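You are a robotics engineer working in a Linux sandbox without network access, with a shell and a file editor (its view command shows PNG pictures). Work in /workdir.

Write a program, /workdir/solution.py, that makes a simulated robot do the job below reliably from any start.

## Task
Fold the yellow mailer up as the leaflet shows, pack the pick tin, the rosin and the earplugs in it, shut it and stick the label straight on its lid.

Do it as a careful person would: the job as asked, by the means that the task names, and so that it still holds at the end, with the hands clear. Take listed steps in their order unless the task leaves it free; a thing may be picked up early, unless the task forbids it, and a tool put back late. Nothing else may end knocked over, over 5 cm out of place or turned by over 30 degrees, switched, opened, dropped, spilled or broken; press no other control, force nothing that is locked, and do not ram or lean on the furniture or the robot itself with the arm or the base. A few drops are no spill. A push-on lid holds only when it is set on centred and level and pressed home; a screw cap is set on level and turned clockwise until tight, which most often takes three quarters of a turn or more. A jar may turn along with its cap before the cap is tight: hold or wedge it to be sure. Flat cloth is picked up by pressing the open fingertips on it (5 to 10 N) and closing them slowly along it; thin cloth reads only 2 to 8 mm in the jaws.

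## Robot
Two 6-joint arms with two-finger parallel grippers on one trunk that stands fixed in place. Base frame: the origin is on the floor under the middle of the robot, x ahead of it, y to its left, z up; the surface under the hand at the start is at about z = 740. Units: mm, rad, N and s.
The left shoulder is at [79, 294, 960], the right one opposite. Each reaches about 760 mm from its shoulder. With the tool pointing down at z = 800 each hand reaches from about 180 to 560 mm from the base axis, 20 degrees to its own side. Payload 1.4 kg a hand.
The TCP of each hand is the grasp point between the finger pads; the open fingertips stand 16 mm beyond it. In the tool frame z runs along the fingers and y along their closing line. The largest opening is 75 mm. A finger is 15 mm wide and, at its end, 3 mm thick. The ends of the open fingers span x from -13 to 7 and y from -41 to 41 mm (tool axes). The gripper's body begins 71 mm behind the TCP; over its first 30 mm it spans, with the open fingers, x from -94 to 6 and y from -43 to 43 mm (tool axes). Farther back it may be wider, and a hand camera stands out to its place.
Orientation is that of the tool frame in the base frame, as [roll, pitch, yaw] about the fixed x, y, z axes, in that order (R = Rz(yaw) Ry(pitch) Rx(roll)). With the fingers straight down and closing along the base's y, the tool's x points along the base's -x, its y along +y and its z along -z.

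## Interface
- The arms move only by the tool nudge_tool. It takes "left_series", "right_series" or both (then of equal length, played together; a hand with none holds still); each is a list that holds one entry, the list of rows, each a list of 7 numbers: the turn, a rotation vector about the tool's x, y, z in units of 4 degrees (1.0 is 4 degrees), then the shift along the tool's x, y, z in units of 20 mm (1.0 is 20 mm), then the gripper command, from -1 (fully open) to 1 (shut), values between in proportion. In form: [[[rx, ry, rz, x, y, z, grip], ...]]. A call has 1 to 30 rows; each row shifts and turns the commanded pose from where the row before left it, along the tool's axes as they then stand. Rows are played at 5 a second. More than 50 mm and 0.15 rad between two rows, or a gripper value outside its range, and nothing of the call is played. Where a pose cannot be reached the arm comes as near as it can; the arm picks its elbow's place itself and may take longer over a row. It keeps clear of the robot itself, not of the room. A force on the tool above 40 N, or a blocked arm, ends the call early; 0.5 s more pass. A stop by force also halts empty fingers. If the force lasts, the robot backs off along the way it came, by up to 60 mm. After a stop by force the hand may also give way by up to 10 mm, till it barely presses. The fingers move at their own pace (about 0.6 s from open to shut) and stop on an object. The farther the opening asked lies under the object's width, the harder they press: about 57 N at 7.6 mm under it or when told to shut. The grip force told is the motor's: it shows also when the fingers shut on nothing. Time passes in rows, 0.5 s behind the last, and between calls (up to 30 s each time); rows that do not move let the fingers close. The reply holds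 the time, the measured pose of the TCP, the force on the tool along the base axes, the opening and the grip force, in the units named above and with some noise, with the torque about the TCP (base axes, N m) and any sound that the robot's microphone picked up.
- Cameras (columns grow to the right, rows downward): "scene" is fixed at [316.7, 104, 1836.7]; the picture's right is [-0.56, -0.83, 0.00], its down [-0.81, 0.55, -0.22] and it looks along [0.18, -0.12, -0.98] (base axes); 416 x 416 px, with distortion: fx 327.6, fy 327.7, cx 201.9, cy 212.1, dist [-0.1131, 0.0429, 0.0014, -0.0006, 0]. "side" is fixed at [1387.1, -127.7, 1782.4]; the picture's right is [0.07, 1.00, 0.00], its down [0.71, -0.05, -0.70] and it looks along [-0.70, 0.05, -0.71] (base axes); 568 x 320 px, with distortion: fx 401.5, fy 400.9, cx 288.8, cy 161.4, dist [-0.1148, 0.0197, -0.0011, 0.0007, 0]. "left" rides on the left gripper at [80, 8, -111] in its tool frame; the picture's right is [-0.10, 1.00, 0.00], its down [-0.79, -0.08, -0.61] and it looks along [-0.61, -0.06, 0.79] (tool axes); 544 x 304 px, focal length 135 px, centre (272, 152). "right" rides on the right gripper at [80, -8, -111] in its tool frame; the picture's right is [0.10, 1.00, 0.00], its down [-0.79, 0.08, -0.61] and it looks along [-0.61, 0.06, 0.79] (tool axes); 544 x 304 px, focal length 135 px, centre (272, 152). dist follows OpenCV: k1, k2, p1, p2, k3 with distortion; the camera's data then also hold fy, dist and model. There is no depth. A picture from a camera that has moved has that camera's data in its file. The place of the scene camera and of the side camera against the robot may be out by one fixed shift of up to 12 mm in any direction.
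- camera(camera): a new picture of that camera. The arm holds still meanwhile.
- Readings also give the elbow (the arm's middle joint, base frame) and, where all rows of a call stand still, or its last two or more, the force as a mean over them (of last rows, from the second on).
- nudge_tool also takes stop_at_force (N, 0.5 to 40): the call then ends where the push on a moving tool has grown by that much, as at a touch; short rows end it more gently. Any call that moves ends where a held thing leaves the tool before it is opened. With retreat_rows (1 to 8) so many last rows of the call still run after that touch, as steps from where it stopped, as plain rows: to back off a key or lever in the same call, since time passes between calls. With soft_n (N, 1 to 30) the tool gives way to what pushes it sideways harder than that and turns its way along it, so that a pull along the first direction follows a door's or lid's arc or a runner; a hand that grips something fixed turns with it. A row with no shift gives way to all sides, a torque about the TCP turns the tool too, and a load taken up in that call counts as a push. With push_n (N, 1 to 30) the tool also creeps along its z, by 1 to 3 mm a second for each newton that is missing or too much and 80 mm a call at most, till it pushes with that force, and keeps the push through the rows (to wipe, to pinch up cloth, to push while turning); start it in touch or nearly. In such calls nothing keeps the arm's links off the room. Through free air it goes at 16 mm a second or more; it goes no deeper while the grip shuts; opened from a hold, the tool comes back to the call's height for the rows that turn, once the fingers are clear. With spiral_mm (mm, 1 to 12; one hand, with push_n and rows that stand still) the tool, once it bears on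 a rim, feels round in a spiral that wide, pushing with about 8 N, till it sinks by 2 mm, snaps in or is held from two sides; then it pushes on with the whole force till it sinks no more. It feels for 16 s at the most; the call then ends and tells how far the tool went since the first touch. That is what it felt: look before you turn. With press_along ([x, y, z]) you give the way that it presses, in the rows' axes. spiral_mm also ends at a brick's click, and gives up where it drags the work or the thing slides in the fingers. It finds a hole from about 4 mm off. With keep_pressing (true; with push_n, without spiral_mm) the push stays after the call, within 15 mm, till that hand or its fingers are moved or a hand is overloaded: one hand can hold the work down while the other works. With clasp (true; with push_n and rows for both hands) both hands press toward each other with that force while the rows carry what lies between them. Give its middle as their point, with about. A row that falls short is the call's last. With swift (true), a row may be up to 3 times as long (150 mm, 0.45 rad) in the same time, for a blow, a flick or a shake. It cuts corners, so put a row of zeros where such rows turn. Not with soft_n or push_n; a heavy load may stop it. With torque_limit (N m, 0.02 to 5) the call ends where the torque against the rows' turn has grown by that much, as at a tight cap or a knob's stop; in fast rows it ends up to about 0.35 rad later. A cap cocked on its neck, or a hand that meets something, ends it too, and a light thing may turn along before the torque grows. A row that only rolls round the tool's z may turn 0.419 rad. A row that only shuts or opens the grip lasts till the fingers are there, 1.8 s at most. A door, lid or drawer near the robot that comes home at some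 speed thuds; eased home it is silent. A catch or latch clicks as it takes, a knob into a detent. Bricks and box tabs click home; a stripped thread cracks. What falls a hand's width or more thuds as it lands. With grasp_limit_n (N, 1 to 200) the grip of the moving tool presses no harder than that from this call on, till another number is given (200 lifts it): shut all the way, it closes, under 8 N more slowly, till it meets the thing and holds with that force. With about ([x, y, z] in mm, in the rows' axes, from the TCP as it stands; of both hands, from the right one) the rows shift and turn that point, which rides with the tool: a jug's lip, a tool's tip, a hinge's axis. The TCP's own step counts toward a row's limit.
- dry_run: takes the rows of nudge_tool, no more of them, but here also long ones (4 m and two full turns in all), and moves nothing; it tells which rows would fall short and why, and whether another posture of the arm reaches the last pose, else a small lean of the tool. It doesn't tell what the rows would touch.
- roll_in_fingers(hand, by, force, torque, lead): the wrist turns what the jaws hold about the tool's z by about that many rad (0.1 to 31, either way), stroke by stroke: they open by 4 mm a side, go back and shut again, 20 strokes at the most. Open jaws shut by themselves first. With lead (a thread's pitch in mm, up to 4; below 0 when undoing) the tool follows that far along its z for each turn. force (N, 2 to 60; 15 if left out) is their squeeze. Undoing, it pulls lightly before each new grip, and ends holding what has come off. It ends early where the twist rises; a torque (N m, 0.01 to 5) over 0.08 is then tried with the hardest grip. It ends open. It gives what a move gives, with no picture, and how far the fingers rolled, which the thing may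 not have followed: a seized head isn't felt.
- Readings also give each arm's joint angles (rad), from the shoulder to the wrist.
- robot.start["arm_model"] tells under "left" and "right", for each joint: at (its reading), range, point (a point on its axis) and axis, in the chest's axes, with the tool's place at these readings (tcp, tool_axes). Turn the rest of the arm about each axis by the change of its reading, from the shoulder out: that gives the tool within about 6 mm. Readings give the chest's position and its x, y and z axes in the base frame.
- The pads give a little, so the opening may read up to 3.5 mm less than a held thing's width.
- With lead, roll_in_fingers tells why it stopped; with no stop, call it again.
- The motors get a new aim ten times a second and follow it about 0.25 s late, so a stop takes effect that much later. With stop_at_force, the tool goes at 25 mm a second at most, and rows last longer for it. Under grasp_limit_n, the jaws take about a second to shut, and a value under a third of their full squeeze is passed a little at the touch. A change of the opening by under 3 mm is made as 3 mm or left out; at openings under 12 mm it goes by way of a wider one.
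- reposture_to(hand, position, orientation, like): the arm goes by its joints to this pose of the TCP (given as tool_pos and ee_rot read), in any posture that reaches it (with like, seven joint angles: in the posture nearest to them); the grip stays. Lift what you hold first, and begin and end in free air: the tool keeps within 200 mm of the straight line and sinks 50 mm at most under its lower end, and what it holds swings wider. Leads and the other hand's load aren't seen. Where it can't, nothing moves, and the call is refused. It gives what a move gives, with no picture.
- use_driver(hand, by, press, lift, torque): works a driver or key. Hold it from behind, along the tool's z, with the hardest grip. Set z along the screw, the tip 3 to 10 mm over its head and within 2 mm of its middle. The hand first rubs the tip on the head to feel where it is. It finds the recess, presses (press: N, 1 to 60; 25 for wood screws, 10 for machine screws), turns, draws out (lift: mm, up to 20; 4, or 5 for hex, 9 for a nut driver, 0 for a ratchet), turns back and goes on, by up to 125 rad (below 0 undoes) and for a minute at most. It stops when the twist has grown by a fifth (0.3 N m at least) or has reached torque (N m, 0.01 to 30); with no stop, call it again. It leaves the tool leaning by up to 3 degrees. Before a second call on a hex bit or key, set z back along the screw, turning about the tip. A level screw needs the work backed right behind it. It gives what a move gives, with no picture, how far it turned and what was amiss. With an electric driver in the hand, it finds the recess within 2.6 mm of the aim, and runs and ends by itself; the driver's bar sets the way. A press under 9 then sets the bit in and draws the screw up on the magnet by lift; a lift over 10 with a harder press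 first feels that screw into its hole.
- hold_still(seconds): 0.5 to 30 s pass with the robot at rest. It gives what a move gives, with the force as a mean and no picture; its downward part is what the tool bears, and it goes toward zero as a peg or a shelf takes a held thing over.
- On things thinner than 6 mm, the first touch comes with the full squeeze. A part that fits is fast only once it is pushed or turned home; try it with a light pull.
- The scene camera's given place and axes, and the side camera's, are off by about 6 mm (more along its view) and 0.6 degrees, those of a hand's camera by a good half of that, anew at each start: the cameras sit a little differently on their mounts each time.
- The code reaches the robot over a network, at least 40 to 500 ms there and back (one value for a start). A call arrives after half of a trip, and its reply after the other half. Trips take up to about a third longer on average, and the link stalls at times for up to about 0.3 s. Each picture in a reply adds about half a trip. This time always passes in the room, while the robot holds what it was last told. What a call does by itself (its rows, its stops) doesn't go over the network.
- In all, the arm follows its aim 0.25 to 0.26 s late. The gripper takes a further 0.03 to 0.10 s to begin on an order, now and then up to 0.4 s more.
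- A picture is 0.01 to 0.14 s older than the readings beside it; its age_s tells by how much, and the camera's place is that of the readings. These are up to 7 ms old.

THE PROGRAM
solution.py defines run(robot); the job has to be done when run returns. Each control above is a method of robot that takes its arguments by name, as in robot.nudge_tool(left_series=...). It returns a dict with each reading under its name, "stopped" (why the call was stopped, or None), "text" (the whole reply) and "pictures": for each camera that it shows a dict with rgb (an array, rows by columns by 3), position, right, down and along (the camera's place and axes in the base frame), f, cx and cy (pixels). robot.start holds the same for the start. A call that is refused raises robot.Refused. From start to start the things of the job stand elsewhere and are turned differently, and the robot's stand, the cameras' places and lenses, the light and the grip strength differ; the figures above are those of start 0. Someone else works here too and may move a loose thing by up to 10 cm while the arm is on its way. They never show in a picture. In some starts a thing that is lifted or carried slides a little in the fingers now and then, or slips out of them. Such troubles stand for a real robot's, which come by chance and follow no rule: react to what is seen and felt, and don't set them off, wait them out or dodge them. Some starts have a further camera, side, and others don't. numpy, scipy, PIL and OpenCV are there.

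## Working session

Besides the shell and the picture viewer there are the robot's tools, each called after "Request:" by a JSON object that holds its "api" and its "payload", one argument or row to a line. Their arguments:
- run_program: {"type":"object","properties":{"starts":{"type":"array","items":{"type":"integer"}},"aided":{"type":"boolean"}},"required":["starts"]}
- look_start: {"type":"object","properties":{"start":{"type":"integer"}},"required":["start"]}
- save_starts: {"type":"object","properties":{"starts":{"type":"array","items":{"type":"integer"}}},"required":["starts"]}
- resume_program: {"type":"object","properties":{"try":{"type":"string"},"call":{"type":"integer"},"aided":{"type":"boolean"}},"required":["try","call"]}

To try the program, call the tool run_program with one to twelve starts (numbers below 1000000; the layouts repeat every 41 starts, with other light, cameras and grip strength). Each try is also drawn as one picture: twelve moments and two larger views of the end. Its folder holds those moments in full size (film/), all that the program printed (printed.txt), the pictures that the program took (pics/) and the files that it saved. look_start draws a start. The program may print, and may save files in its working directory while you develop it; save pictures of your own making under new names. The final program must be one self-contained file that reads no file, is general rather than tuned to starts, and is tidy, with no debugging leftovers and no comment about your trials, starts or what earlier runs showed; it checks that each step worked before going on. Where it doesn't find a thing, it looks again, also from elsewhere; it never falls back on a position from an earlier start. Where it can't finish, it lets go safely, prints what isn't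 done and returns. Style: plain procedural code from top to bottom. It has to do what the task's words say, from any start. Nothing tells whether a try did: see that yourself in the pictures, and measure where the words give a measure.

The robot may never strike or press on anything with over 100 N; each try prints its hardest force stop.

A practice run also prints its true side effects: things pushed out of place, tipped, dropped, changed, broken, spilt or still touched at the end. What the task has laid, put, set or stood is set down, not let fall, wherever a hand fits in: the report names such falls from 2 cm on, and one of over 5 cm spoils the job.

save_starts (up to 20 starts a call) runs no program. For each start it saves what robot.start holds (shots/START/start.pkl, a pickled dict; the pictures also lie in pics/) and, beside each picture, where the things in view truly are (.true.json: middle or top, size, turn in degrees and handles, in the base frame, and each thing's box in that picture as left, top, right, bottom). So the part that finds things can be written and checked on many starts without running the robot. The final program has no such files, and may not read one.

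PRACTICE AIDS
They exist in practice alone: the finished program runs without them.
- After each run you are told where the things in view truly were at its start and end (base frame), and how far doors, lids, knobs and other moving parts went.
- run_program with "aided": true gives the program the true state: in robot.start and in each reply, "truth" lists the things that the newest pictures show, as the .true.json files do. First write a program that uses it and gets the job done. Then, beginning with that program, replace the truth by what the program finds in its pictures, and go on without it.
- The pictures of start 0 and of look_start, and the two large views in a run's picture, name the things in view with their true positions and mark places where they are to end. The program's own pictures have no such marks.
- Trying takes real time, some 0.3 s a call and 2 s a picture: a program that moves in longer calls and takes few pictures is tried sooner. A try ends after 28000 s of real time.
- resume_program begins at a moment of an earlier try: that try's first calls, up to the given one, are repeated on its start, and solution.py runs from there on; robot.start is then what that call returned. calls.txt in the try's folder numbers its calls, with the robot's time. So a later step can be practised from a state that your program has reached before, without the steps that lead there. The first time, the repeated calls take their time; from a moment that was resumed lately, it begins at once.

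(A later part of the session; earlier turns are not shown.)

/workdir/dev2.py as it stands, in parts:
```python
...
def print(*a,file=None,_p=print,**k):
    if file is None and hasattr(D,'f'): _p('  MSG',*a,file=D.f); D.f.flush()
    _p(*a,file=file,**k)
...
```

```bash
cd /workdir; grep -n "#" solution.py | grep -v "# -----" | cut -c1-150; grep -n "open(\|pickle\|truth\|imwrite\|print(\|snap('" solution.py | cut -c1-140; python - <<'E'
import ast,re
s=open('/workdir/solution.py').read(); t=ast.parse(s)
names=[n.name for n in t.body if isinstance(n,(ast.FunctionDef,ast.ClassDef))]+[x.id for n in t.body if isinstance(n,ast.Assign) for tg in n.targets for x in ast.walk(tg) if isinstance(x,ast.Name)]
print('unused:',[n for n in names if len(re.findall(r'\b'+n+r'\b',s))<2], 'dups:',[n for n in set(names) if names.count(n)>1])
E
sed -n '1162,1455p' solution.py
```

```text
24:S = SimpleNamespace()  # the robot and all that is known so far
103:JOINTS = [0, 1, 3, 4, 5, 6]                         # the readings that belong to real joints
104:STIFFNESS = vec(80, 80, 80, 10, 10, 10)             # N m / rad
105:STICTION = vec(4.5, 14, 11, 7, 7.5, 7) / 1000       # rad by which a joint trails its aim
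106:TIP = vec(0, 0, 14)                                 # end of the shut fingers in the tool frame
107:EYE, GAZE = vec(80, 0, -111), vec(-0.61, 0, 0.79)   # place and axis of the hand's camera in the tool frame
109:SLACK = 15                                          # degrees that the tool may be off where a joint is at its end
114:STAND = Box(vec(0, 0, 825), 0, (320, 900, 50))      # the plate that carries the arms
115:UNSEEN = Box(vec(500, 0, TABLE), 0, (700, 1400, 120))   # kept clear of until it is known what stands there
357:# Its frame: origin on the table under the middle of the bottom, x toward the lid, y to the left.
360:DEPTH, WIDTH, HEIGHT = 59.0, 103.4, 74.0    # from the middle to the bottom's creases; height of a wall
361:TOP = HEIGHT + 1                            # of the shut lid
393:SWINGS = {'inner': (0, 181), 'wing': (-24, 111), 'lid': (1, 92), 'tuck': (0, 151)}   # others swing from 0 to 110
904:# Ways to hold a hand over the blank: yaw, tilt, roll, spin, and how far to its own side it looks.
1084:LOOKOUTS = (0, 215, 160, -10, 20), (-60, 240, 190, -25, 5), (20, 260, 200, -15, 10)   # x, y, z, yaw, tilt
1086:# Places to look down from; together they cover the table on either side of the mailer.
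1404:# Which hand raises a wall by its ear, where and how askew it pinches, and the ear's angle on the way.
1458:# For the ears of each wall: where the fingertips push, and the hand's angles at 0 and at 145 degrees.
1550:    beyond = (start.point - start.rot @ (0, SIDE[hand] * 54, 0) - point) @ normal    # of the upper fingertip
1609:PACKED = {'pick tin': (3, -28, 0), 'rosin': (3, 35, 0), 'earplugs': (3, -20, 16)}   # the earplugs lie on the tin
1610:HELD = vec(-1, 0, 10) - rot_y(28) @ (7, 0, 0)   # an item's middle in the tool frame, a little ahead of the pads
1919:LABEL_PLACE = (0, -20)      # its middle in the mailer's frame
954:            views = [snap('scene')] * (number > 0)
1243:        print(f'{what}: {trouble}')
1684:        before, (box, exact) = box, find_item(snap('left'), name, box.middle * (1, 1, 0) + TABLE * UP, 40)
1938:        seen, _ = find_label(snap('right'))
1949:    view = snap('right')
2074:            print(f'Stopped: {trouble}. Not done: {undone}.')
unused: ['run'] dups: []
# ---------------------------------------------------------------- holding and sliding

def spot(x, y, z=0):
    """The place in the room of a point in the mailer's frame."""
    return vec(S.mailer['x'], S.mailer['y'], TABLE) + along(x, y, z)


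def along(x, y, z=0):
    """A direction of the mailer's frame in the room."""
    return rot_z(S.mailer['yaw']) @ (x, y, z)


def facing(hand, *angles):
    """A hand's orientation in the mailer's frame."""
    return rot_z(S.mailer['yaw']) @ hand_tool(hand, *angles)


def lowest_corner(rot, y=0):
    """The corner of the fingertips that touches first from above."""
    return TIP + (-5 * np.clip(rot[2, 0] / 0.1, -1, 1), y, 0)


def backed_off(way, by):
    return Way(way.point - by * way.rot[:, 2], way.rot, tip=way.tip)


def raised(way, by, down=0):
    return way._replace(point=way.point + by * UP, force=way.force - down * UP)


def together(ways, step=30, rest=0):
    play({hand: plan(hand, ways[hand], step) for hand in ways}, rest)


def press(ways, force, jaws):
    """Come down with these hands and keep pressing."""
    for hand, way in ways.items():
        travel(hand, raised(way, 35), jaws)
        S.arm[hand].holding = way
    together({hand: [raised(way, 10)] for hand, way in ways.items()}, step=20)
    together({hand: [raised(way, 0, min(3, force)), raised(way, 0, force)] for hand, way in ways.items()},
             step=4, rest=1)


def hold(hand, point, rot, force, jaws=SHUT):
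    press({hand: Way(point, rot, tip=lowest_corner(rot))}, force, jaws)


def lean(hand, force):
    """Change the force of a hand that holds the mailer down."""
    move(hand, S.arm[hand].holding._replace(force=force), step=4, rest=1)


def let_go(*hands):
    ways = {hand: S.arm[hand].holding for hand in hands}
    ways = {hand: way._replace(point=where(hand, way.tip).point * (1, 1, 0) + way.point * UP)
            for hand, way in ways.items()}
    together({hand: [way] for hand, way in ways.items()}, rest=1)
    together({hand: [raised(way, 10), raised(way, 35)] for hand, way in ways.items()})
    for hand in hands:
        S.arm[hand].holding = None


def withdraw():
    """Draw both hands back from whatever they were doing; one that carries nothing opens a little first."""
    for hand in sorted(HANDS, key=lambda hand: S.arm[hand].holding is not None):
        take_over(hand)
        S.arm[hand].holding = None
        with contextlib.suppress(Mishap):
            if not S.arm[hand].load:
                set_jaws(hand, min(OPEN, opening(hand) + 14), grasp_limit_n=200)
        for margin in (15, 8, 3):
            with contextlib.suppress(Mishap):
                if room(hand, S.arm[hand].goal)[0] < margin:
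                    move(hand, raised(backed_off(where(hand), 35), 20), step=10)


def attempt(what, step):
    try:
        step()
    except Mishap as trouble:
        print(f'{what}: {trouble}')
        withdraw()


def achieve(what, is_done, step, *creases, tries=4, needed=True):
    """Take a step, look at these creases, and take it again until it is seen to have worked."""
    for _ in range(tries):
        if is_done():
            return
        attempt(what, step)
        observe(*creases)
    if needed and not is_done():
        raise GiveUp(what)


def mailer_pose():
    return vec(*(S.mailer[name] for name in ('x', 'y', 'yaw')))


def slide(points, *poses, force=9, roll=-10):
    """Slide the mailer through these poses under the fingertips of both hands; a hand that lags pushes harder."""
    def fingertip(hand):
        return Way(spot(*points[hand]), rot_z(S.mailer['yaw'] - middle) @ hand_tool(hand, 0, 0, roll))

    middle, push, extra = (S.mailer['yaw'] + poses[-1][2]) / 2, {}, dict.fromkeys(HANDS, np.zeros(3))
    press({hand: fingertip(hand) for hand in HANDS}, force, SHUT)
    height = {hand: (where(hand).point - fingertip(hand).point)[2] + 0.4 * force for hand in HANDS}
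    path = [place for start, end in zip([mailer_pose(), *poses], poses)
            for place in np.linspace(start, end, 2 + int(np.linalg.norm((end - start) * (1, 1, 4)) / 16))[1:]]
    for number, place in enumerate(path + path[-1:] * 4):
        S.mailer.update(zip(('x', 'y', 'yaw'), place))
        for hand in HANDS:
            before, S.arm[hand].holding = S.arm[hand].holding, raised(fingertip(hand), height[hand])
            if number < len(path):
                push[hand] = force * (0.33 * unit((S.arm[hand].holding.point - before.point) * (1, 1, 0)) - UP)
        together({hand: [S.arm[hand].holding._replace(force=push[hand] + extra[hand])] for hand in HANDS}, step=8)
        miss = {hand: (spot(*points[hand]) - where(hand).point) * (1, 1, 0) for hand in HANDS}
        if number >= len(path) - 1 and max(map(np.linalg.norm, miss.values())) < 3.5:
            break
        extra = {hand: limited(extra[hand] + miss[hand] / 9, 0.55 * force) for hand in HANDS}
    let_go(*HANDS)


def handy_points(*poses):
    """A point of the flat blank for each hand, such that both stay apart and within easy reach in these poses."""
    points = [*itertools.product((-35, 0, 35), range(-225, 226, 30), [CARD]),
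              *itertools.product((-105, 95, 160), (-70, 0, 70), [CARD])]
    paths = np.array([[rot_z(yaw) @ point + (x, y, TABLE) for x, y, yaw in poses] for point in points])
    cramped = 3 * (270 - paths[..., 0]).clip(0) + 5 * (90 - box_distance(paths, S.things['feeder'])).clip(0)
    left, right = ((np.linalg.norm(paths - (60, side * 300, TABLE), axis=-1).clip(380) + cramped).max(axis=1)
                   for side in SIDE.values())
    apart = (paths[:, None, :, 1] - paths[None, :, :, 1]).min(axis=-1)
    cost = np.maximum.outer(left, right) + 0.1 * np.add.outer(left, right) + 5 * (220 - apart).clip(0) + 0.02 * apart
    return {hand: points[index] for hand, index in zip(HANDS, np.unravel_index(cost.argmin(), cost.shape))}


def palm_on_wall(hand, down=0, height=80, cock=0):
    """The gripper's body on top of a side wall that stands between its fingers."""
    return Way(spot(-44, SIDE[hand] * (100 + 0.3 * cock), height - 62), facing(hand, 0, 40, cock), -down * UP,
               vec(6, 0, -71) - 62 * facing(hand, 0, 40)[2])


def straddle(hand):
    """Come down over a standing side wall with the jaws open."""
    travel(hand, palm_on_wall(hand, height=170), 40)
    move(hand, palm_on_wall(hand, height=90), step=12, rest=1)


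def drag(hand, target):
    """Move the open box by a finished side wall."""
    straddle(hand)
    set_jaws(hand, SHUT)
    S.mailer.update(zip(('x', 'y', 'yaw'), target))
    move(hand, palm_on_wall(hand, height=91), step=8, rest=1)
    settle(hand, 3)
    set_jaws(hand, 40)
    move(hand, palm_on_wall(hand, height=170), step=15)


def short_stroke(target):
    """The next poses of the flat blank, first sideways and then round; short, as the fingertips creep over the card."""
    aside = mailer_pose() + (0, np.clip(target[1] - S.mailer['y'], -110, 110), 0)
    left = 130 - abs(aside[1] - S.mailer['y'])
    return [aside] if left < 60 else [aside, aside + limited((target - aside) * (1, 1, 4), left) / (1, 1, 4)]


def shift_mailer(target):
    """Move the mailer in the way that suits how far it is folded."""
    if S.mailer['lid'] > 80:
        slide({hand: (0, SIDE[hand] * 78, HEIGHT) for hand in HANDS}, target, force=6, roll=-24)
    elif S.latched:
        drag(S.latched[0], target)
    elif S.mailer['back'] > 15:
        slide({hand: (0, SIDE[hand] * (225 if S.mailer[hand + ' inner'] < 8 else 140), CARD) for hand in HANDS}, target)
    else:
        poses = short_stroke(target)
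        slide(handy_points(mailer_pose(), *poses), *poses)


def put_at(x, y, yaw, within=(14, 4.5)):
    """Bring the mailer to this place, unless a half-folded side wall or lid leaves no hold for that."""
    for _ in range(6):
        if np.hypot(*(mailer_pose()[:2] - (x, y))) < within[0] and abs(S.mailer['yaw'] - yaw) < within[1]:
            return
        if 25 < S.mailer['lid'] < 80 or not S.latched and max(S.mailer[hand + ' outer'] for hand in HANDS) > 15:
            return
        attempt('moving the mailer', lambda: shift_mailer(vec(x, y, yaw)))
        observe()


# ---------------------------------------------------------------- front and back wall

def on_arc(name, x, y, angle):
    """With a crease at this angle: a point of its panel, the way out from the crease and the way it folds."""
    rot, shift = unfold({**S.mailer, name: angle})[name]
    return shift + rot @ (x, y, 0), rot @ (*PANELS[name].outward, 0), rot[:, 2]


def pry(hand, name, x, y, to, tilt=0):
    """Raise a flat panel by its edge. The pad of the outer finger first lifts it a little by friction,
    then takes it again further up the pad and bends it over."""
    def at_edge(angle, push, bend=0.0, tilt=0, depth=0, gap=0):
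        rot = facing(hand, 0, tilt, -10)
        point, outward, normal = on_arc(name, x, y, angle)
        tip = lowest_corner(rot, SIDE[hand] * 25) + depth * rot[2]
        return Way(point - CARD / 2 * normal + gap * outward + floor * UP, rot, bend * normal - push * outward, tip)

    def slipped(angle):
        way = at_edge(angle, 0)
        return np.linalg.norm(way.point - where(hand, way.tip).point) > 32

    floor, flat = 0, S.mailer[name] < 12
    travel(hand, raised(at_edge(0, 0, gap=8 if flat else 20, tilt=0 if flat else tilt), 40 if flat else 70), 50)
    lean(OTHER[hand], along(0, SIDE[hand] * 4.5, -21))
    for firm in (4, 6, 8) if flat else ():
        move(hand, raised(at_edge(0, 0, gap=7), 9), step=20, rest=1)
        settle(hand, 3)
        move(hand, raised(at_edge(0, 0, gap=6), 1, down=firm), step=2, rest=1)
        floor = where(hand, at_edge(0, 0).tip).point[2] - TABLE + 1
        for _ in range(5):
            move(hand, raised(at_edge(0, 3), 0, down=1.5), step=2, rest=1)
            if felt(hand)[2] < 7:
                break
            floor += 0.7
        move(hand, raised(at_edge(0, 9), 0, down=3), step=3, rest=1)
        if not slipped(0):
            move(hand, *[at_edge(angle, 9, 1.4) for angle in range(4, 45, 4)], step=10, rest=3)
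        lifted = not slipped(44)
        move(hand, *[at_edge(36, 6, 0.7)] * lifted, at_edge(28, 3), at_edge(24, 0, gap=12), step=8)
        if lifted:
            break
    move(hand, at_edge(10, 0, gap=14, tilt=tilt), raised(at_edge(0, 0, gap=10, tilt=tilt), 3), step=8, rest=1)
    move(hand, raised(at_edge(0, 6, tilt=tilt), 3), step=4, rest=1)
    move(hand, *[at_edge(angle, np.interp(angle, (45, 80), (6, 1)), 1.4, tilt, np.interp(angle, (45, 80), (7, 14)))
                 for angle in range(12, to + 1, 4)], step=10, rest=6)
    lean(OTHER[hand], -18 * UP)
    move(hand, *[at_edge(angle, 0, 0, tilt, 14) for angle in range(to - 10, 49, -10)],
         at_edge(50, 0, tilt=tilt, gap=25), step=15)
    S.mailer[name] = 45


# Which hand raises a wall by its ear, where and how askew it pinches, and the ear's angle on the way.
STROKE = (0, 30, 60, 90, 120, 146)
RAISING = {'back': ('left', (108, 124, 0), 23, (42, 38, 27, 8, -10, -15)),
           'front': ('right', (-113, -128, 0), 31, (40, 37, 30, 6, -17, -24))}


def ear_grip(wall, angle, down=0, bend=None):
    """The grip on a wall's ear when the wall stands at this angle."""
    hand, point, askew, bends = RAISING[wall]
    ear = f'{hand} {wall} ear'
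    rot, shift = unfold({**S.mailer, wall: angle, ear: np.interp(angle, STROKE, bends) if bend is None else bend})[ear]
    return Way(shift + rot @ point, rot @ rot_z(-askew) @ hand_tool(hand, roll=-90), -down * UP)


def pinch(hand, grip, jaws, approach=50):
    """Go along the fingers to this grip and shut them on the card."""
    travel(hand, backed_off(grip, approach), jaws)
    move(hand, backed_off(grip, approach - 12), step=6, rest=1)
    settle(hand)
    move(hand, grip, step=7, rest=1)
    set_jaws(hand, SHUT, rest=5)
    if opening(hand) < 1.2:
        raise Mishap('the fingers missed the card')


def raise_wall(wall):
    """Pry up an ear of the wall, pinch it and bend the wall far over by it, so that it stays upright."""
    hand, point, _, _ = RAISING[wall]
    ear, other = f'{hand} {wall} ear', OTHER[hand]
    if wall == 'back':
        put_at(S.work[0], S.work[1], 12 + 0.1 * (S.work[0] - 345) + 0.07 * S.work[1])
    else:
        put_at(400 - 0.22 * S.work[1], S.work[1], 17 + 0.1 * S.work[1])
    if S.mailer[wall] < 20 and S.mailer[ear] < 28:
        hold(other, spot(15 * np.sign(point[0]), SIDE[other] * 5, CARD), facing(other, -70, 35), 18, OPEN)
        pry(hand, ear, 95 * np.sign(point[0]), SIDE[hand] * 155, 88)
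        let_go(other)
        observe(ear)
        if S.mailer[ear] < 28:
            raise Mishap('the ear stayed flat')
    start = max(S.mailer[wall], 0)
    pinch(hand, ear_grip(wall, start, bend=S.mailer[ear]), 26)
    move(hand, *[ear_grip(wall, angle, 3) for angle in np.linspace(start, STROKE[-1], 38)], step=10, rest=1)
    if opening(hand) < 1.2:
        raise Mishap('the ear slipped out')
    wait(12)
    move(hand, *[ear_grip(wall, angle, 3) for angle in range(STROKE[-1], 89, -4)], step=10, rest=1)
    set_jaws(hand, 20)
    S.mailer.update({wall: 84, ear: 5})
    move(hand, backed_off(ear_grip(wall, 90), 45), step=15)
```

Request:
{"api": "run_program", "payload": {
  "starts": [123,124,125,127,128,129,132,135,138,139,140,141],
  "aided": false
}}

```text
start 123: the program ran to its end; ended at 1405 s after 685 calls; force stops 1, the hardest at 40 N; side effects: none; picture: runs/097_start123/film.png
truly, at the start (base frame, mm): yellow mailer middle [432.0, -45.0, 741.0], turned -74.0 degrees; pick tin middle [311.0, 261.0, 748.0], turned -69.0 degrees; yellow mailer inside top [436.0, -44.0, 743.0], turned -74.0 degrees; rosin middle [543.0, 288.0, 748.0], turned -124.0 degrees; earplugs middle [421.0, 304.0, 748.0], turned -96.0 degrees; label middle [408.0, -421.0, 815.0], turned -97.0 degrees; label feeder middle [446.0, -425.0, 777.0], turned -97.0 degrees; yellow mailer left inner wall middle [373.0, 167.0, 741.0], turned to 0.0 degrees (shut 90.0, open 0.0); yellow mailer left wall top middle [383.0, 129.0, 741.0], turned to 0.0 degrees (shut 90.0, open 0.0); yellow mailer left front ear middle [307.0, 51.0, 741.0], turned to -0.0 degrees (shut 90.0, open 0.0); yellow mailer left outer wall middle [394.0, 90.0, 741.0], turned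 to -0.0 degrees (shut 90.0, open 0.0); yellow mailer left back ear middle [489.0, 102.0, 741.0], turned to 0.0 degrees (shut 90.0, open 0.0); yellow mailer front wall middle [340.0, -71.0, 741.0], turned to 0.0 degrees (shut 90.0, open 0.0); yellow mailer right front ear middle [375.0, -193.0, 741.0], turned to -0.0 degrees (shut 90.0, open 0.0); yellow mailer right inner wall middle [492.0, -258.0, 741.0], turned to 0.0 degrees (shut 90.0, open 0.0); yellow mailer right wall top middle [481.0, -220.0, 741.0], turned to 0.0 degrees (shut 90.0, open 0.0)
truly, at the end (base frame, mm): yellow mailer middle [373.0, -32.0, 741.0], turned -66.0 degrees; pick tin middle [392.0, -57.0, 751.0], turned 24.0 degrees; yellow mailer inside top [376.0, -30.0, 743.0], turned -66.0 degrees; rosin middle [364.0, 2.0, 751.0], turned -156.0 degrees; earplugs middle [382.0, -52.0, 768.0], turned -157.0 degrees; label middle [381.0, -51.0, 815.0], turned -66.0 degrees; yellow mailer left wall top middle [332.0, 59.0, 816.0], turned to 88.0 degrees (shut 90.0, open 0.0); yellow mailer right wall top middle [414.0, -123.0, 816.0], turned to 80.3 degrees (shut 90.0, open 0.0); yellow mailer left back ear middle [361.0, 72.0, 777.0], turned to 89.5 degrees (shut 90.0, open 0.0); yellow mailer right front ear middle [384.0, -137.0, 777.0], turned to 89.5 degrees (shut 90.0, open 0.0); yellow mailer left outer wall middle [330.0, 62.0, 779.0], turned to 89.6 degrees (shut 90.0, open 0.0); yellow mailer left lid wing middle [336.0, 53.0, 786.0], turned to 89.2 degrees (shut 90.0, open 0.0); yellow mailer left inner wall middle [333.0, 56.0, 779.0], turned to 91.4 degrees (shut 90.0, open 0.0); yellow mailer right outer wall middle [415.0, -126.0, 779.0], turned to 89.7 degrees (shut 90.0, open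 0.0); yellow mailer right lid wing middle [412.0, -116.0, 786.0], turned to 89.2 degrees (shut 90.0, open 0.0); yellow mailer right inner wall middle [412.0, -120.0, 780.0], turned to 99.0 degrees (shut 90.0, open 0.0)
truly, parts that move: yellow mailer left inner wall turns from 90 (shut) to 0 (open) degrees: 0 at the start, 0 to 130.9 on the way, 91.4 at the end; yellow mailer left wall top turns from 90 (shut) to 0 (open) degrees: 0 at the start, -2.8 to 89.3 on the way, 88 at the end; yellow mailer left front ear turns from 90 (shut) to 0 (open) degrees: -0 at the start, -1.2 to 151 on the way, 89.5 at the end; yellow mailer left outer wall turns from 90 (shut) to 0 (open) degrees: -0 at the start, -0 to 92.5 on the way, 89.6 at the end; yellow mailer left back ear turns from 90 (shut) to 0 (open) degrees: 0 at the start, -13.1 to 142.8 on the way, 89.5 at the end; yellow mailer front wall turns from 90 (shut) to 0 (open) degrees: 0 at the start, 0 to 143.3 on the way, 89.4 at the end; yellow mailer right front ear turns from 90 (shut) to 0 (open) degrees: -0 at the start, -23.6 to 147.5 on the way, 89.5 at the end; yellow mailer right inner wall turns from 90 (shut) to 0 (open) degrees: 0 at the start, 0 to 139 on the way, 99 at the end

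start 124: the program ran to its end; ended at 1735 s after 788 calls; force stops 0; side effects: none; picture: runs/097_start124/film.png
truly, at the start (base frame, mm): yellow mailer middle [391.0, -91.0, 741.0], turned -117.0 degrees; pick tin middle [278.0, 279.0, 748.0], turned -72.0 degrees; yellow mailer inside top [394.0, -92.0, 743.0], turned -117.0 degrees; rosin middle [478.0, 334.0, 748.0], turned 64.0 degrees; earplugs middle [366.0, 343.0, 748.0], turned -103.0 degrees; label middle [369.0, -373.0, 815.0], turned -102.0 degrees; yellow mailer front wall middle [306.0, -46.0, 741.0], turned to 0.0 degrees (shut 90.0, open 0.0); yellow mailer right front ear middle [248.0, -159.0, 741.0], turned to -0.0 degrees (shut 90.0, open 0.0); yellow mailer right outer wall middle [326.0, -215.0, 741.0], turned to -0.0 degrees (shut 90.0, open 0.0); yellow mailer right wall top middle [307.0, -251.0, 741.0], turned to 0.0 degrees (shut 90.0, open 0.0); yellow mailer left front ear middle [365.0, 65.0, 741.0], turned to -0.0 degrees (shut 90.0, open 0.0); yellow mailer back wall middle [476.0, -135.0, 741.0], turned to -0.0 degrees (shut 90.0, open 0.0); yellow mailer right back ear middle [416.0, -246.0, 741.0], turned to 0.0 degrees (shut 90.0, open 0.0); yellow mailer left outer wall middle [455.0, 34.0, 741.0], turned to -0.0 degrees (shut 90.0, open 0.0); yellow mailer right inner wall middle [289.0, -286.0, 741.0], turned to 0.0 degrees (shut 90.0, open 0.0); yellow mailer left wall top middle [474.0, 70.0, 741.0], turned to 0.0 degrees (shut 90.0, open 0.0)
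truly, at the end (base frame, mm): yellow mailer middle [372.0, -28.0, 741.0], turned -72.0 degrees; pick tin middle [388.0, -50.0, 751.0], turned 17.0 degrees; yellow mailer inside top [376.0, -27.0, 743.0], turned -72.0 degrees; earplugs middle [382.0, -43.0, 768.0], turned -162.0 degrees; label middle [382.0, -48.0, 815.0], turned -72.0 degrees; yellow mailer right wall top middle [403.0, -124.0, 816.0], turned to 87.6 degrees (shut 90.0, open 0.0); yellow mailer left wall top middle [341.0, 67.0, 816.0], turned to 83.4 degrees (shut 90.0, open 0.0); yellow mailer right front ear middle [372.0, -134.0, 777.0], turned to 89.5 degrees (shut 90.0, open 0.0); yellow mailer left back ear middle [371.0, 77.0, 777.0], turned to 89.5 degrees (shut 90.0, open 0.0); yellow mailer right outer wall middle [404.0, -127.0, 779.0], turned to 89.6 degrees (shut 90.0, open 0.0); yellow mailer right lid wing middle [402.0, -116.0, 786.0], turned to 89.2 degrees (shut 90.0, open 0.0); yellow mailer right inner wall middle [402.0, -120.0, 779.0], turned to 91.8 degrees (shut 90.0, open 0.0); yellow mailer left outer wall middle [340.0, 70.0, 779.0], turned to 89.7 degrees (shut 90.0, open 0.0); yellow mailer left lid wing middle [345.0, 60.0, 786.0], turned to 89.2 degrees (shut 90.0, open 0.0); yellow mailer left inner wall middle [342.0, 63.0, 780.0], turned to 96.0 degrees (shut 90.0, open 0.0); label feeder middle [406.0, -381.0, 777.0], turned -102.0 degrees
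truly, parts that move: yellow mailer front wall turns from 90 (shut) to 0 (open) degrees: 0 at the start, 0 to 141.3 on the way, 89.3 at the end; yellow mailer right front ear turns from 90 (shut) to 0 (open) degrees: -0 at the start, -22.1 to 151.6 on the way, 89.5 at the end; yellow mailer right outer wall turns from 90 (shut) to 0 (open) degrees: -0 at the start, -0 to 90.4 on the way, 89.6 at the end; yellow mailer right wall top turns from 90 (shut) to 0 (open) degrees: 0 at the start, -2.8 to 88.8 on the way, 87.6 at the end; yellow mailer left front ear turns from 90 (shut) to 0 (open) degrees: -0 at the start, -1.2 to 142.8 on the way, 89.5 at the end; yellow mailer back wall turns from 90 (shut) to 0 (open) degrees: -0 at the start, -0 to 142.3 on the way, 91 at the end; yellow mailer right back ear turns from 90 (shut) to 0 (open) degrees: 0 at the start, -1.1 to 143.2 on the way, 89.5 at the end; yellow mailer left outer wall turns from 90 (shut) to 0 (open) degrees: -0 at the start, -0 to 90.9 on the way, 89.7 at the end

start 125: the program ran to its end; ended at 1510 s after 710 calls; force stops 0; side effects: none; picture: runs/097_start125/film.png
truly, at the start (base frame, mm): yellow mailer middle [447.0, -15.0, 741.0], turned -90.0 degrees; pick tin middle [381.0, 338.0, 748.0], turned -90.0 degrees; yellow mailer inside top [451.0, -15.0, 743.0], turned -90.0 degrees; rosin middle [581.0, 301.0, 748.0], turned -140.0 degrees; earplugs middle [485.0, 328.0, 748.0], turned -77.0 degrees; label middle [425.0, -364.0, 815.0], turned -97.0 degrees; label feeder middle [463.0, -368.0, 777.0], turned -97.0 degrees; yellow mailer right inner wall middle [448.0, -236.0, 741.0], turned to 0.0 degrees (shut 90.0, open 0.0); yellow mailer right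 wall top middle [448.0, -196.0, 741.0], turned to 0.0 degrees (shut 90.0, open 0.0); yellow mailer right front ear middle [353.0, -142.0, 741.0], turned to -0.0 degrees (shut 90.0, open 0.0); yellow mailer right outer wall middle [448.0, -156.0, 741.0], turned to -0.0 degrees (shut 90.0, open 0.0); yellow mailer right back ear middle [542.0, -141.0, 741.0], turned to 0.0 degrees (shut 90.0, open 0.0); yellow mailer left inner wall middle [446.0, 205.0, 741.0], turned to 0.0 degrees (shut 90.0, open 0.0)
truly, at the end (base frame, mm): yellow mailer middle [381.0, -28.0, 741.0], turned -63.0 degrees; pick tin middle [395.0, -55.0, 751.0], turned -156.0 degrees; yellow mailer inside top [384.0, -26.0, 743.0], turned -63.0 degrees; rosin middle [376.0, 7.0, 751.0], turned -154.0 degrees; earplugs middle [405.0, -42.0, 768.0], turned 23.0 degrees; label middle [393.0, -47.0, 815.0], turned -63.0 degrees; yellow mailer left wall top middle [335.0, 61.0, 816.0], turned to 88.3 degrees (shut 90.0, open 0.0); yellow mailer right wall top middle [426.0, -117.0, 816.0], turned to 88.2 degrees (shut 90.0, open 0.0); yellow mailer left back ear middle [364.0, 76.0, 777.0], turned to 89.5 degrees (shut 90.0, open 0.0); yellow mailer right front ear middle [397.0, -132.0, 777.0], turned to 89.5 degrees (shut 90.0, open 0.0); yellow mailer left outer wall middle [334.0, 64.0, 779.0], turned to 89.6 degrees (shut 90.0, open 0.0); yellow mailer left lid wing middle [341.0, 54.0, 786.0], turned to 91.1 degrees (shut 90.0, open 0.0); yellow mailer right outer wall middle [428.0, -120.0, 779.0], turned to 89.6 degrees (shut 90.0, open 0.0); yellow mailer left inner wall middle [337.0, 58.0, 779.0], turned to 91.1 degrees (shut 90.0, open 0.0); yellow mailer right lid wing middle [423.0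, -108.0, 786.0], turned to 92.5 degrees (shut 90.0, open 0.0); yellow mailer right inner wall middle [424.0, -114.0, 779.0], turned to 91.3 degrees (shut 90.0, open 0.0)
truly, parts that move: yellow mailer right inner wall turns from 90 (shut) to 0 (open) degrees: 0 at the start, -0.1 to 138.7 on the way, 91.3 at the end; yellow mailer right wall top turns from 90 (shut) to 0 (open) degrees: 0 at the start, -2.8 to 89.3 on the way, 88.2 at the end; yellow mailer right front ear turns from 90 (shut) to 0 (open) degrees: -0 at the start, -24 to 146.6 on the way, 89.5 at the end; yellow mailer right outer wall turns from 90 (shut) to 0 (open) degrees: -0 at the start, -0.5 to 90.4 on the way, 89.6 at the end; yellow mailer right back ear turns from 90 (shut) to 0 (open) degrees: 0 at the start, -1.1 to 153.5 on the way, 89.5 at the end; yellow mailer left inner wall turns from 90 (shut) to 0 (open) degrees: 0 at the start, 0 to 130.1 on the way, 91.1 at the end; yellow mailer left front ear turns from 90 (shut) to 0 (open) degrees: -0 at the start, -1.2 to 145.6 on the way, 89.5 at the end; yellow mailer left wall top turns from 90 (shut) to 0 (open) degrees: 0 at the start, -2.8 to 89.5 on the way, 88.3 at the end

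start 127: the program ran to its end; ended at 1485 s after 746 calls; force stops 0; side effects: none; picture: runs/097_start127/film.png
truly, at the start (base frame, mm): yellow mailer middle [441.0, -37.0, 741.0], turned -57.0 degrees; pick tin middle [345.0, 313.0, 748.0], turned -84.0 degrees; yellow mailer inside top [444.0, -35.0, 743.0], turned -57.0 degrees; rosin middle [521.0, 333.0, 748.0], turned -46.0 degrees; earplugs middle [428.0, 282.0, 748.0], turned -91.0 degrees; label middle [386.0, -393.0, 815.0], turned -70.0 degrees; yellow mailer left inner wall middle [320.0, 148.0, 741.0], turned to 0.0 degrees (shut 90.0, open 0.0); yellow mailer left wall top middle [342.0, 115.0, 741.0], turned to 0.0 degrees (shut 90.0, open 0.0); label feeder middle [422.0, -380.0, 777.0], turned -70.0 degrees; yellow mailer left back ear middle [451.0, 121.0, 741.0], turned to 0.0 degrees (shut 90.0, open 0.0); yellow mailer left outer wall middle [364.0, 81.0, 741.0], turned to -0.0 degrees (shut 90.0, open 0.0); yellow mailer left lid wing middle [534.0, 167.0, 741.0], turned to 0.0 degrees (shut 90.0, open 0.0); yellow mailer left front ear middle [292.0, 17.0, 741.0], turned to -0.0 degrees (shut 90.0, open 0.0); yellow mailer back wall middle [521.0, 16.0, 741.0], turned to -0.0 degrees (shut 90.0, open 0.0); yellow mailer lid middle [600.0, 68.0, 741.0], turned to -0.0 degrees (shut 90.0, open 0.0); yellow mailer right front ear middle [431.0, -194.0, 741.0], turned to -0.0 degrees (shut 90.0, open 0.0)
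truly, at the end (base frame, mm): yellow mailer middle [375.0, -20.0, 741.0], turned -65.0 degrees; pick tin middle [393.0, -40.0, 751.0], turned 25.0 degrees; yellow mailer inside top [378.0, -18.0, 743.0], turned -65.0 degrees; rosin middle [365.0, 18.0, 751.0], turned 24.0 degrees; earplugs middle [393.0, -35.0, 768.0], turned -156.0 degrees; label middle [381.0, -43.0, 815.0], turned -66.0 degrees; yellow mailer right wall top middle [417.0, -111.0, 816.0], turned to 88.4 degrees (shut 90.0, open 0.0); yellow mailer left wall top middle [332.0, 71.0, 816.0], turned to 85.0 degrees (shut 90.0, open 0.0); yellow mailer right front ear middle [387.0, -124.0, 777.0], turned to 89.5 degrees (shut 90.0, open 0.0); yellow mailer left back ear middle [361.0, 84.0, 777.0], turned to 89.5 degrees (shut 90.0, open 0.0); yellow mailer right outer wall middle [418.0, -114.0, 779.0], turned to 89.6 degrees (shut 90.0, open 0.0); yellow mailer left outer wall middle [331.0, 74.0, 779.0], turned to 89.7 degrees (shut 90.0, open 0.0); yellow mailer left lid wing middle [337.0, 64.0, 786.0], turned to 90.0 degrees (shut 90.0, open 0.0); yellow mailer right lid wing middle [415.0, -103.0, 786.0], turned to 89.6 degrees (shut 90.0, open 0.0); yellow mailer right inner wall middle [415.0, -107.0, 779.0], turned to 91.1 degrees (shut 90.0, open 0.0); yellow mailer left inner wall middle [334.0, 68.0, 780.0], turned to 94.5 degrees (shut 90.0, open 0.0)
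truly, parts that move: yellow mailer left inner wall turns from 90 (shut) to 0 (open) degrees: 0 at the start, 0 to 129.5 on the way, 94.5 at the end; yellow mailer left wall top turns from 90 (shut) to 0 (open) degrees: 0 at the start, -2.7 to 87 on the way, 85 at the end; yellow mailer left back ear turns from 90 (shut) to 0 (open) degrees: 0 at the start, -13.3 to 138.9 on the way, 89.5 at the end; yellow mailer left outer wall turns from 90 (shut) to 0 (open) degrees: -0 at the start, -0 to 91.3 on the way, 89.7 at the end; yellow mailer left lid wing turns from 90 (shut) to 0 (open) degrees: 0 at the start, -29.2 to 151.3 on the way, 90 at the end; yellow mailer left front ear turns from 90 (shut) to 0 (open) degrees: -0 at the start, -1.2 to 143.8 on the way, 89.5 at the end; yellow mailer back wall turns from 90 (shut) to 0 (open) degrees: -0 at the start, -0 to 142 on the way, 90.9 at the end; yellow mailer lid turns from 90 (shut) to 0 (open) degrees: -0 at the start, -5.6 to 91.4 on the way, 91.4 at the end

start 128: the program ran to its end; ended at 1679 s after 767 calls; force stops 0; side effects: none; picture: runs/097_start128/film.png
truly, at the start (base frame, mm): yellow mailer middle [372.0, -95.0, 741.0], turned -97.0 degrees; pick tin middle [273.0, 215.0, 748.0], turned -95.0 degrees; yellow mailer inside top [376.0, -95.0, 743.0], turned -97.0 degrees; rosin middle [497.0, 245.0, 748.0], turned -30.0 degrees; earplugs middle [360.0, 230.0, 748.0], turned -86.0 degrees; label middle [372.0, -469.0, 815.0], turned -77.0 degrees; yellow mailer front wall middle [277.0, -83.0, 741.0], turned to 0.0 degrees (shut 90.0, open 0.0); yellow mailer right front ear middle [262.0, -209.0, 741.0], turned to -0.0 degrees (shut 90.0, open 0.0); yellow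 mailer right outer wall middle [354.0, -234.0, 741.0], turned to -0.0 degrees (shut 90.0, open 0.0); yellow mailer right wall top middle [349.0, -274.0, 741.0], turned to 0.0 degrees (shut 90.0, open 0.0); yellow mailer right inner wall middle [344.0, -314.0, 741.0], turned to 0.0 degrees (shut 90.0, open 0.0); yellow mailer back wall middle [467.0, -107.0, 741.0], turned to -0.0 degrees (shut 90.0, open 0.0); yellow mailer right back ear middle [450.0, -232.0, 741.0], turned to 0.0 degrees (shut 90.0, open 0.0); yellow mailer left front ear middle [293.0, 42.0, 741.0], turned to -0.0 degrees (shut 90.0, open 0.0); yellow mailer left outer wall middle [389.0, 44.0, 741.0], turned to -0.0 degrees (shut 90.0, open 0.0); yellow mailer left back ear middle [481.0, 19.0, 741.0], turned to 0.0 degrees (shut 90.0, open 0.0)
truly, at the end (base frame, mm): yellow mailer middle [375.0, -31.0, 741.0], turned -67.0 degrees; pick tin middle [392.0, -52.0, 751.0], turned 23.0 degrees; yellow mailer inside top [378.0, -29.0, 743.0], turned -67.0 degrees; rosin middle [372.0, 9.0, 751.0], turned 23.0 degrees; earplugs middle [397.0, -42.0, 768.0], turned 23.0 degrees; label middle [385.0, -52.0, 815.0], turned -67.0 degrees; yellow mailer right wall top middle [414.0, -123.0, 816.0], turned to 89.0 degrees (shut 90.0, open 0.0); yellow mailer left wall top middle [335.0, 61.0, 816.0], turned to 87.3 degrees (shut 90.0, open 0.0); yellow mailer right front ear middle [384.0, -136.0, 777.0], turned to 89.5 degrees (shut 90.0, open 0.0); yellow mailer left back ear middle [364.0, 74.0, 777.0], turned to 89.5 degrees (shut 90.0, open 0.0); yellow mailer right outer wall middle [415.0, -126.0, 779.0], turned to 89.6 degrees (shut 90.0, open 0.0); yellow mailer right lid wing middle [413.0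, -115.0, 786.0], turned to 89.7 degrees (shut 90.0, open 0.0); yellow mailer right inner wall middle [413.0, -119.0, 779.0], turned to 90.5 degrees (shut 90.0, open 0.0); yellow mailer left outer wall middle [334.0, 64.0, 779.0], turned to 89.6 degrees (shut 90.0, open 0.0); yellow mailer left lid wing middle [340.0, 55.0, 786.0], turned to 89.2 degrees (shut 90.0, open 0.0); yellow mailer left inner wall middle [337.0, 58.0, 779.0], turned to 92.1 degrees (shut 90.0, open 0.0)
truly, parts that move: yellow mailer front wall turns from 90 (shut) to 0 (open) degrees: 0 at the start, 0 to 143.3 on the way, 89.4 at the end; yellow mailer right front ear turns from 90 (shut) to 0 (open) degrees: -0 at the start, -23.6 to 145.9 on the way, 89.5 at the end; yellow mailer right outer wall turns from 90 (shut) to 0 (open) degrees: -0 at the start, -0 to 90.4 on the way, 89.6 at the end; yellow mailer right wall top turns from 90 (shut) to 0 (open) degrees: 0 at the start, -2.8 to 90.1 on the way, 89 at the end; yellow mailer right inner wall turns from 90 (shut) to 0 (open) degrees: 0 at the start, 0 to 139.8 on the way, 90.5 at the end; yellow mailer back wall turns from 90 (shut) to 0 (open) degrees: -0 at the start, -0 to 142.3 on the way, 90.8 at the end; yellow mailer right back ear turns from 90 (shut) to 0 (open) degrees: 0 at the start, -13.1 to 143.1 on the way, 89.5 at the end; yellow mailer left front ear turns from 90 (shut) to 0 (open) degrees: -0 at the start, -1.2 to 145.2 on the way, 89.5 at the end
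raising the front wall: the fingers missed the card

start 129: the program ran to its end; ended at 1986 s after 824 calls; force stops 0; side effects: none; picture: runs/097_start129/film.png
truly, at the start (base frame, mm): yellow mailer middle [343.0, -87.0, 741.0], turned -55.0 degrees; pick tin middle [266.0, 276.0, 748.0], turned -85.0 degrees; yellow mailer inside top [346.0, -85.0, 743.0], turned -55.0 degrees; rosin middle [497.0, 275.0, 748.0], turned 150.0 degrees; earplugs middle [374.0, 256.0, 748.0], turned -91.0 degrees; label middle [332.0, -441.0, 815.0], turned -117.0 degrees; yellow mailer left back ear middle [349.0, 71.0, 741.0], turned to 0.0 degrees (shut 90.0, open 0.0); yellow mailer left wall top middle [240.0, 61.0, 741.0], turned to 0.0 degrees (shut 90.0, open 0.0); yellow mailer left inner wall middle [217.0, 94.0, 741.0], turned to 0.0 degrees (shut 90.0, open 0.0); yellow mailer left outer wall middle [263.0, 28.0, 741.0], turned to -0.0 degrees (shut 90.0, open 0.0); yellow mailer left lid wing middle [431.0, 120.0, 741.0], turned to 0.0 degrees (shut 90.0, open 0.0); yellow mailer front wall middle [264.0, -142.0, 741.0], turned to 0.0 degrees (shut 90.0, open 0.0); yellow mailer left front ear middle [193.0, -37.0, 741.0], turned to -0.0 degrees (shut 90.0, open 0.0); yellow mailer back wall middle [422.0, -32.0, 741.0], turned to -0.0 degrees (shut 90.0, open 0.0); yellow mailer lid middle [499.0, 21.0, 741.0], turned to -0.0 degrees (shut 90.0, open 0.0); yellow mailer right front ear middle [337.0, -245.0, 741.0], turned to -0.0 degrees (shut 90.0, open 0.0)
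truly, at the end (base frame, mm): yellow mailer middle [377.0, -14.0, 741.0], turned -64.0 degrees; yellow mailer inside top [381.0, -12.0, 743.0], turned -64.0 degrees; rosin middle [375.0, 27.0, 751.0], turned -156.0 degrees; earplugs middle [392.0, -29.0, 768.0], turned -156.0 degrees; label middle [390.0, -35.0, 815.0], turned -65.0 degrees; yellow mailer right wall top middle [420.0, -104.0, 816.0], turned to 84.2 degrees (shut 90.0, open 0.0); yellow mailer left wall top middle [333.0, 76.0, 816.0], turned to 86.1 degrees (shut 90.0, open 0.0); yellow mailer right front ear middle [391.0, -119.0, 777.0], turned to 89.5 degrees (shut 90.0, open 0.0); yellow mailer left back ear middle [362.0, 90.0, 777.0], turned to 89.5 degrees (shut 90.0, open 0.0); yellow mailer right outer wall middle [422.0, -107.0, 779.0], turned to 89.7 degrees (shut 90.0, open 0.0); yellow mailer right lid wing middle [418.0, -95.0, 786.0], turned to 92.2 degrees (shut 90.0, open 0.0); yellow mailer right inner wall middle [419.0, -101.0, 780.0], turned to 95.2 degrees (shut 90.0, open 0.0); yellow mailer left outer wall middle [332.0, 79.0, 779.0], turned to 89.6 degrees (shut 90.0, open 0.0); yellow mailer left lid wing middle [339.0, 70.0, 786.0], turned to 89.5 degrees (shut 90.0, open 0.0); yellow mailer left inner wall middle [335.0, 73.0, 780.0], turned to 93.4 degrees (shut 90.0, open 0.0); yellow mailer right back ear middle [449.0, -91.0, 777.0], turned to 89.5 degrees (shut 90.0, open 0.0)
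truly, parts that move: yellow mailer left back ear turns from 90 (shut) to 0 (open) degrees: 0 at the start, -15.6 to 144.4 on the way, 89.5 at the end; yellow mailer left wall top turns from 90 (shut) to 0 (open) degrees: 0 at the start, -2.7 to 88.4 on the way, 86.1 at the end; yellow mailer left inner wall turns from 90 (shut) to 0 (open) degrees: 0 at the start, 0 to 133.3 on the way, 93.4 at the end; yellow mailer left outer wall turns from 90 (shut) to 0 (open) degrees: -0 at the start, -0 to 91.3 on the way, 89.6 at the end; yellow mailer left lid wing turns from 90 (shut) to 0 (open) degrees: 0 at the start, -33.5 to 150.4 on the way, 89.5 at the end; yellow mailer front wall turns from 90 (shut) to 0 (open) degrees: 0 at the start, 0 to 141.9 on the way, 89.4 at the end; yellow mailer left front ear turns from 90 (shut) to 0 (open) degrees: -0 at the start, -1.2 to 143.1 on the way, 89.5 at the end; yellow mailer back wall turns from 90 (shut) to 0 (open) degrees: -0 at the start, -0.2 to 143 on the way, 91 at the end

start 132: the program ran to its end; ended at 1435 s after 714 calls; force stops 0; side effects: none; picture: runs/097_start132/film.png
truly, at the start (base frame, mm): yellow mailer middle [342.0, -113.0, 741.0], turned -73.0 degrees; pick tin middle [254.0, 283.0, 748.0], turned -121.0 degrees; yellow mailer inside top [346.0, -112.0, 743.0], turned -73.0 degrees; rosin middle [495.0, 343.0, 748.0], turned 67.0 degrees; earplugs middle [362.0, 280.0, 748.0], turned -96.0 degrees; label middle [329.0, -460.0, 815.0], turned -79.0 degrees; yellow mailer left inner wall middle [279.0, 98.0, 741.0], turned to 0.0 degrees (shut 90.0, open 0.0); yellow mailer front wall middle [250.0, -140.0, 741.0], turned to 0.0 degrees (shut 90.0, open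 0.0); yellow mailer left wall top middle [290.0, 60.0, 741.0], turned to 0.0 degrees (shut 90.0, open 0.0); yellow mailer left outer wall middle [302.0, 22.0, 741.0], turned to -0.0 degrees (shut 90.0, open 0.0); yellow mailer left back ear middle [397.0, 35.0, 741.0], turned to 0.0 degrees (shut 90.0, open 0.0); yellow mailer right front ear middle [287.0, -261.0, 741.0], turned to -0.0 degrees (shut 90.0, open 0.0); yellow mailer right outer wall middle [382.0, -248.0, 741.0], turned to -0.0 degrees (shut 90.0, open 0.0); yellow mailer back wall middle [434.0, -85.0, 741.0], turned to -0.0 degrees (shut 90.0, open 0.0); yellow mailer left front ear middle [215.0, -19.0, 741.0], turned to -0.0 degrees (shut 90.0, open 0.0); yellow mailer right wall top middle [394.0, -286.0, 741.0], turned to 0.0 degrees (shut 90.0, open 0.0)
truly, at the end (base frame, mm): yellow mailer middle [373.0, -35.0, 741.0], turned -71.0 degrees; pick tin middle [380.0, -59.0, 751.0], turned -162.0 degrees; yellow mailer inside top [377.0, -33.0, 743.0], turned -71.0 degrees; earplugs middle [382.0, -49.0, 768.0], turned -162.0 degrees; label middle [382.0, -59.0, 815.0], turned -72.0 degrees; yellow mailer right wall top middle [406.0, -129.0, 816.0], turned to 83.9 degrees (shut 90.0, open 0.0); yellow mailer left wall top middle [340.0, 60.0, 816.0], turned to 80.9 degrees (shut 90.0, open 0.0); yellow mailer right front ear middle [375.0, -140.0, 777.0], turned to 89.5 degrees (shut 90.0, open 0.0); yellow mailer left back ear middle [370.0, 70.0, 777.0], turned to 89.5 degrees (shut 90.0, open 0.0); yellow mailer right outer wall middle [407.0, -132.0, 779.0], turned to 89.7 degrees (shut 90.0, open 0.0); yellow mailer right lid wing middle [405.0, -121.0, 786.0], turned to 89.2 degrees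 (shut 90.0, open 0.0); yellow mailer left outer wall middle [339.0, 63.0, 779.0], turned to 89.7 degrees (shut 90.0, open 0.0); yellow mailer right inner wall middle [404.0, -126.0, 780.0], turned to 95.5 degrees (shut 90.0, open 0.0); yellow mailer left lid wing middle [344.0, 53.0, 786.0], turned to 89.2 degrees (shut 90.0, open 0.0); yellow mailer left inner wall middle [341.0, 56.0, 780.0], turned to 98.5 degrees (shut 90.0, open 0.0); yellow mailer right back ear middle [436.0, -119.0, 777.0], turned to 89.5 degrees (shut 90.0, open 0.0)
truly, parts that move: yellow mailer left inner wall turns from 90 (shut) to 0 (open) degrees: 0 at the start, 0 to 131.2 on the way, 98.5 at the end; yellow mailer front wall turns from 90 (shut) to 0 (open) degrees: 0 at the start, 0 to 142.8 on the way, 89.4 at the end; yellow mailer left wall top turns from 90 (shut) to 0 (open) degrees: 0 at the start, -2.7 to 81.2 on the way, 80.9 at the end; yellow mailer left outer wall turns from 90 (shut) to 0 (open) degrees: -0 at the start, -0.1 to 92.3 on the way, 89.7 at the end; yellow mailer left back ear turns from 90 (shut) to 0 (open) degrees: 0 at the start, -13.1 to 144.1 on the way, 89.5 at the end; yellow mailer right front ear turns from 90 (shut) to 0 (open) degrees: -0 at the start, -23.7 to 147.9 on the way, 89.5 at the end; yellow mailer right outer wall turns from 90 (shut) to 0 (open) degrees: -0 at the start, -1.1 to 90.4 on the way, 89.7 at the end; yellow mailer back wall turns from 90 (shut) to 0 (open) degrees: -0 at the start, -0 to 142.7 on the way, 91 at the end

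start 135: the program ran to its end; ended at 1601 s after 704 calls; force stops 0; side effects: none; picture: runs/097_start135/film.png
truly, at the start (base frame, mm): yellow mailer middle [334.0, 1.0, 741.0], turned -89.0 degrees; pick tin middle [260.0, 361.0, 748.0], turned -108.0 degrees; yellow mailer inside top [338.0, 1.0, 743.0], turned -89.0 degrees; rosin middle [469.0, 374.0, 748.0], turned -80.0 degrees; earplugs middle [374.0, 350.0, 748.0], turned -97.0 degrees; label middle [342.0, -362.0, 815.0], turned -102.0 degrees; yellow mailer left inner wall middle [330.0, 221.0, 741.0], turned to 0.0 degrees (shut 90.0, open 0.0); yellow mailer front wall middle [238.0, -1.0, 741.0], turned to 0.0 degrees (shut 90.0, open 0.0); yellow mailer left wall top middle [330.0, 181.0, 741.0], turned to 0.0 degrees (shut 90.0, open 0.0); yellow mailer left outer wall middle [331.0, 141.0, 741.0], turned to -0.0 degrees (shut 90.0, open 0.0); yellow mailer right front ear middle [241.0, -128.0, 741.0], turned to -0.0 degrees (shut 90.0, open 0.0); yellow mailer left front ear middle [237.0, 125.0, 741.0], turned to -0.0 degrees (shut 90.0, open 0.0); yellow mailer right outer wall middle [336.0, -140.0, 741.0], turned to -0.0 degrees (shut 90.0, open 0.0); yellow mailer left back ear middle [426.0, 129.0, 741.0], turned to 0.0 degrees (shut 90.0, open 0.0); yellow mailer back wall middle [430.0, 2.0, 741.0], turned to -0.0 degrees (shut 90.0, open 0.0); yellow mailer right wall top middle [337.0, -180.0, 741.0], turned to 0.0 degrees (shut 90.0, open 0.0)
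truly, at the end (base frame, mm): yellow mailer middle [371.0, -25.0, 741.0], turned -64.0 degrees; pick tin middle [383.0, -48.0, 751.0], turned -156.0 degrees; yellow mailer inside top [374.0, -24.0, 743.0], turned -64.0 degrees; rosin middle [360.0, 15.0, 751.0], turned 25.0 degrees; earplugs middle [383.0, -39.0, 768.0], turned -155.0 degrees; label middle [384.0, -43.0, 815.0], turned -64.0 degrees; yellow mailer right wall top middle [414.0, -116.0, 816.0], turned to 86.3 degrees (shut 90.0, open 0.0); yellow mailer left wall top middle [327.0, 65.0, 816.0], turned to 83.7 degrees (shut 90.0, open 0.0); yellow mailer right front ear middle [385.0, -130.0, 777.0], turned to 89.5 degrees (shut 90.0, open 0.0); yellow mailer left back ear middle [356.0, 79.0, 777.0], turned to 89.5 degrees (shut 90.0, open 0.0); yellow mailer right outer wall middle [416.0, -119.0, 779.0], turned to 89.6 degrees (shut 90.0, open 0.0); yellow mailer right lid wing middle [413.0, -108.0, 786.0], turned to 89.2 degrees (shut 90.0, open 0.0); label feeder middle [379.0, -370.0, 777.0], turned -102.0 degrees; yellow mailer right inner wall middle [413.0, -112.0, 779.0], turned to 93.2 degrees (shut 90.0, open 0.0); yellow mailer left outer wall middle [326.0, 68.0, 779.0], turned to 89.7 degrees (shut 90.0, open 0.0); yellow mailer left lid wing middle [332.0, 59.0, 786.0], turned to 89.2 degrees (shut 90.0, open 0.0)
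truly, parts that move: yellow mailer left inner wall turns from 90 (shut) to 0 (open) degrees: 0 at the start, 0 to 131.1 on the way, 95.7 at the end; yellow mailer front wall turns from 90 (shut) to 0 (open) degrees: 0 at the start, 0 to 143.4 on the way, 89.4 at the end; yellow mailer left wall top turns from 90 (shut) to 0 (open) degrees: 0 at the start, -2.7 to 85.8 on the way, 83.7 at the end; yellow mailer left outer wall turns from 90 (shut) to 0 (open) degrees: -0 at the start, -0 to 92.4 on the way, 89.7 at the end; yellow mailer right front ear turns from 90 (shut) to 0 (open) degrees: -0 at the start, -24.5 to 148.7 on the way, 89.5 at the end; yellow mailer left front ear turns from 90 (shut) to 0 (open) degrees: -0 at the start, -1.2 to 148.7 on the way, 89.5 at the end; yellow mailer right outer wall turns from 90 (shut) to 0 (open) degrees: -0 at the start, -0 to 90.4 on the way, 89.6 at the end; yellow mailer left back ear turns from 90 (shut) to 0 (open) degrees: 0 at the start, -12 to 143.5 on the way, 89.5 at the end

start 138: the program ran to its end; ended at 1757 s after 821 calls; force stops 0; side effects: none; picture: runs/097_start138/film.png
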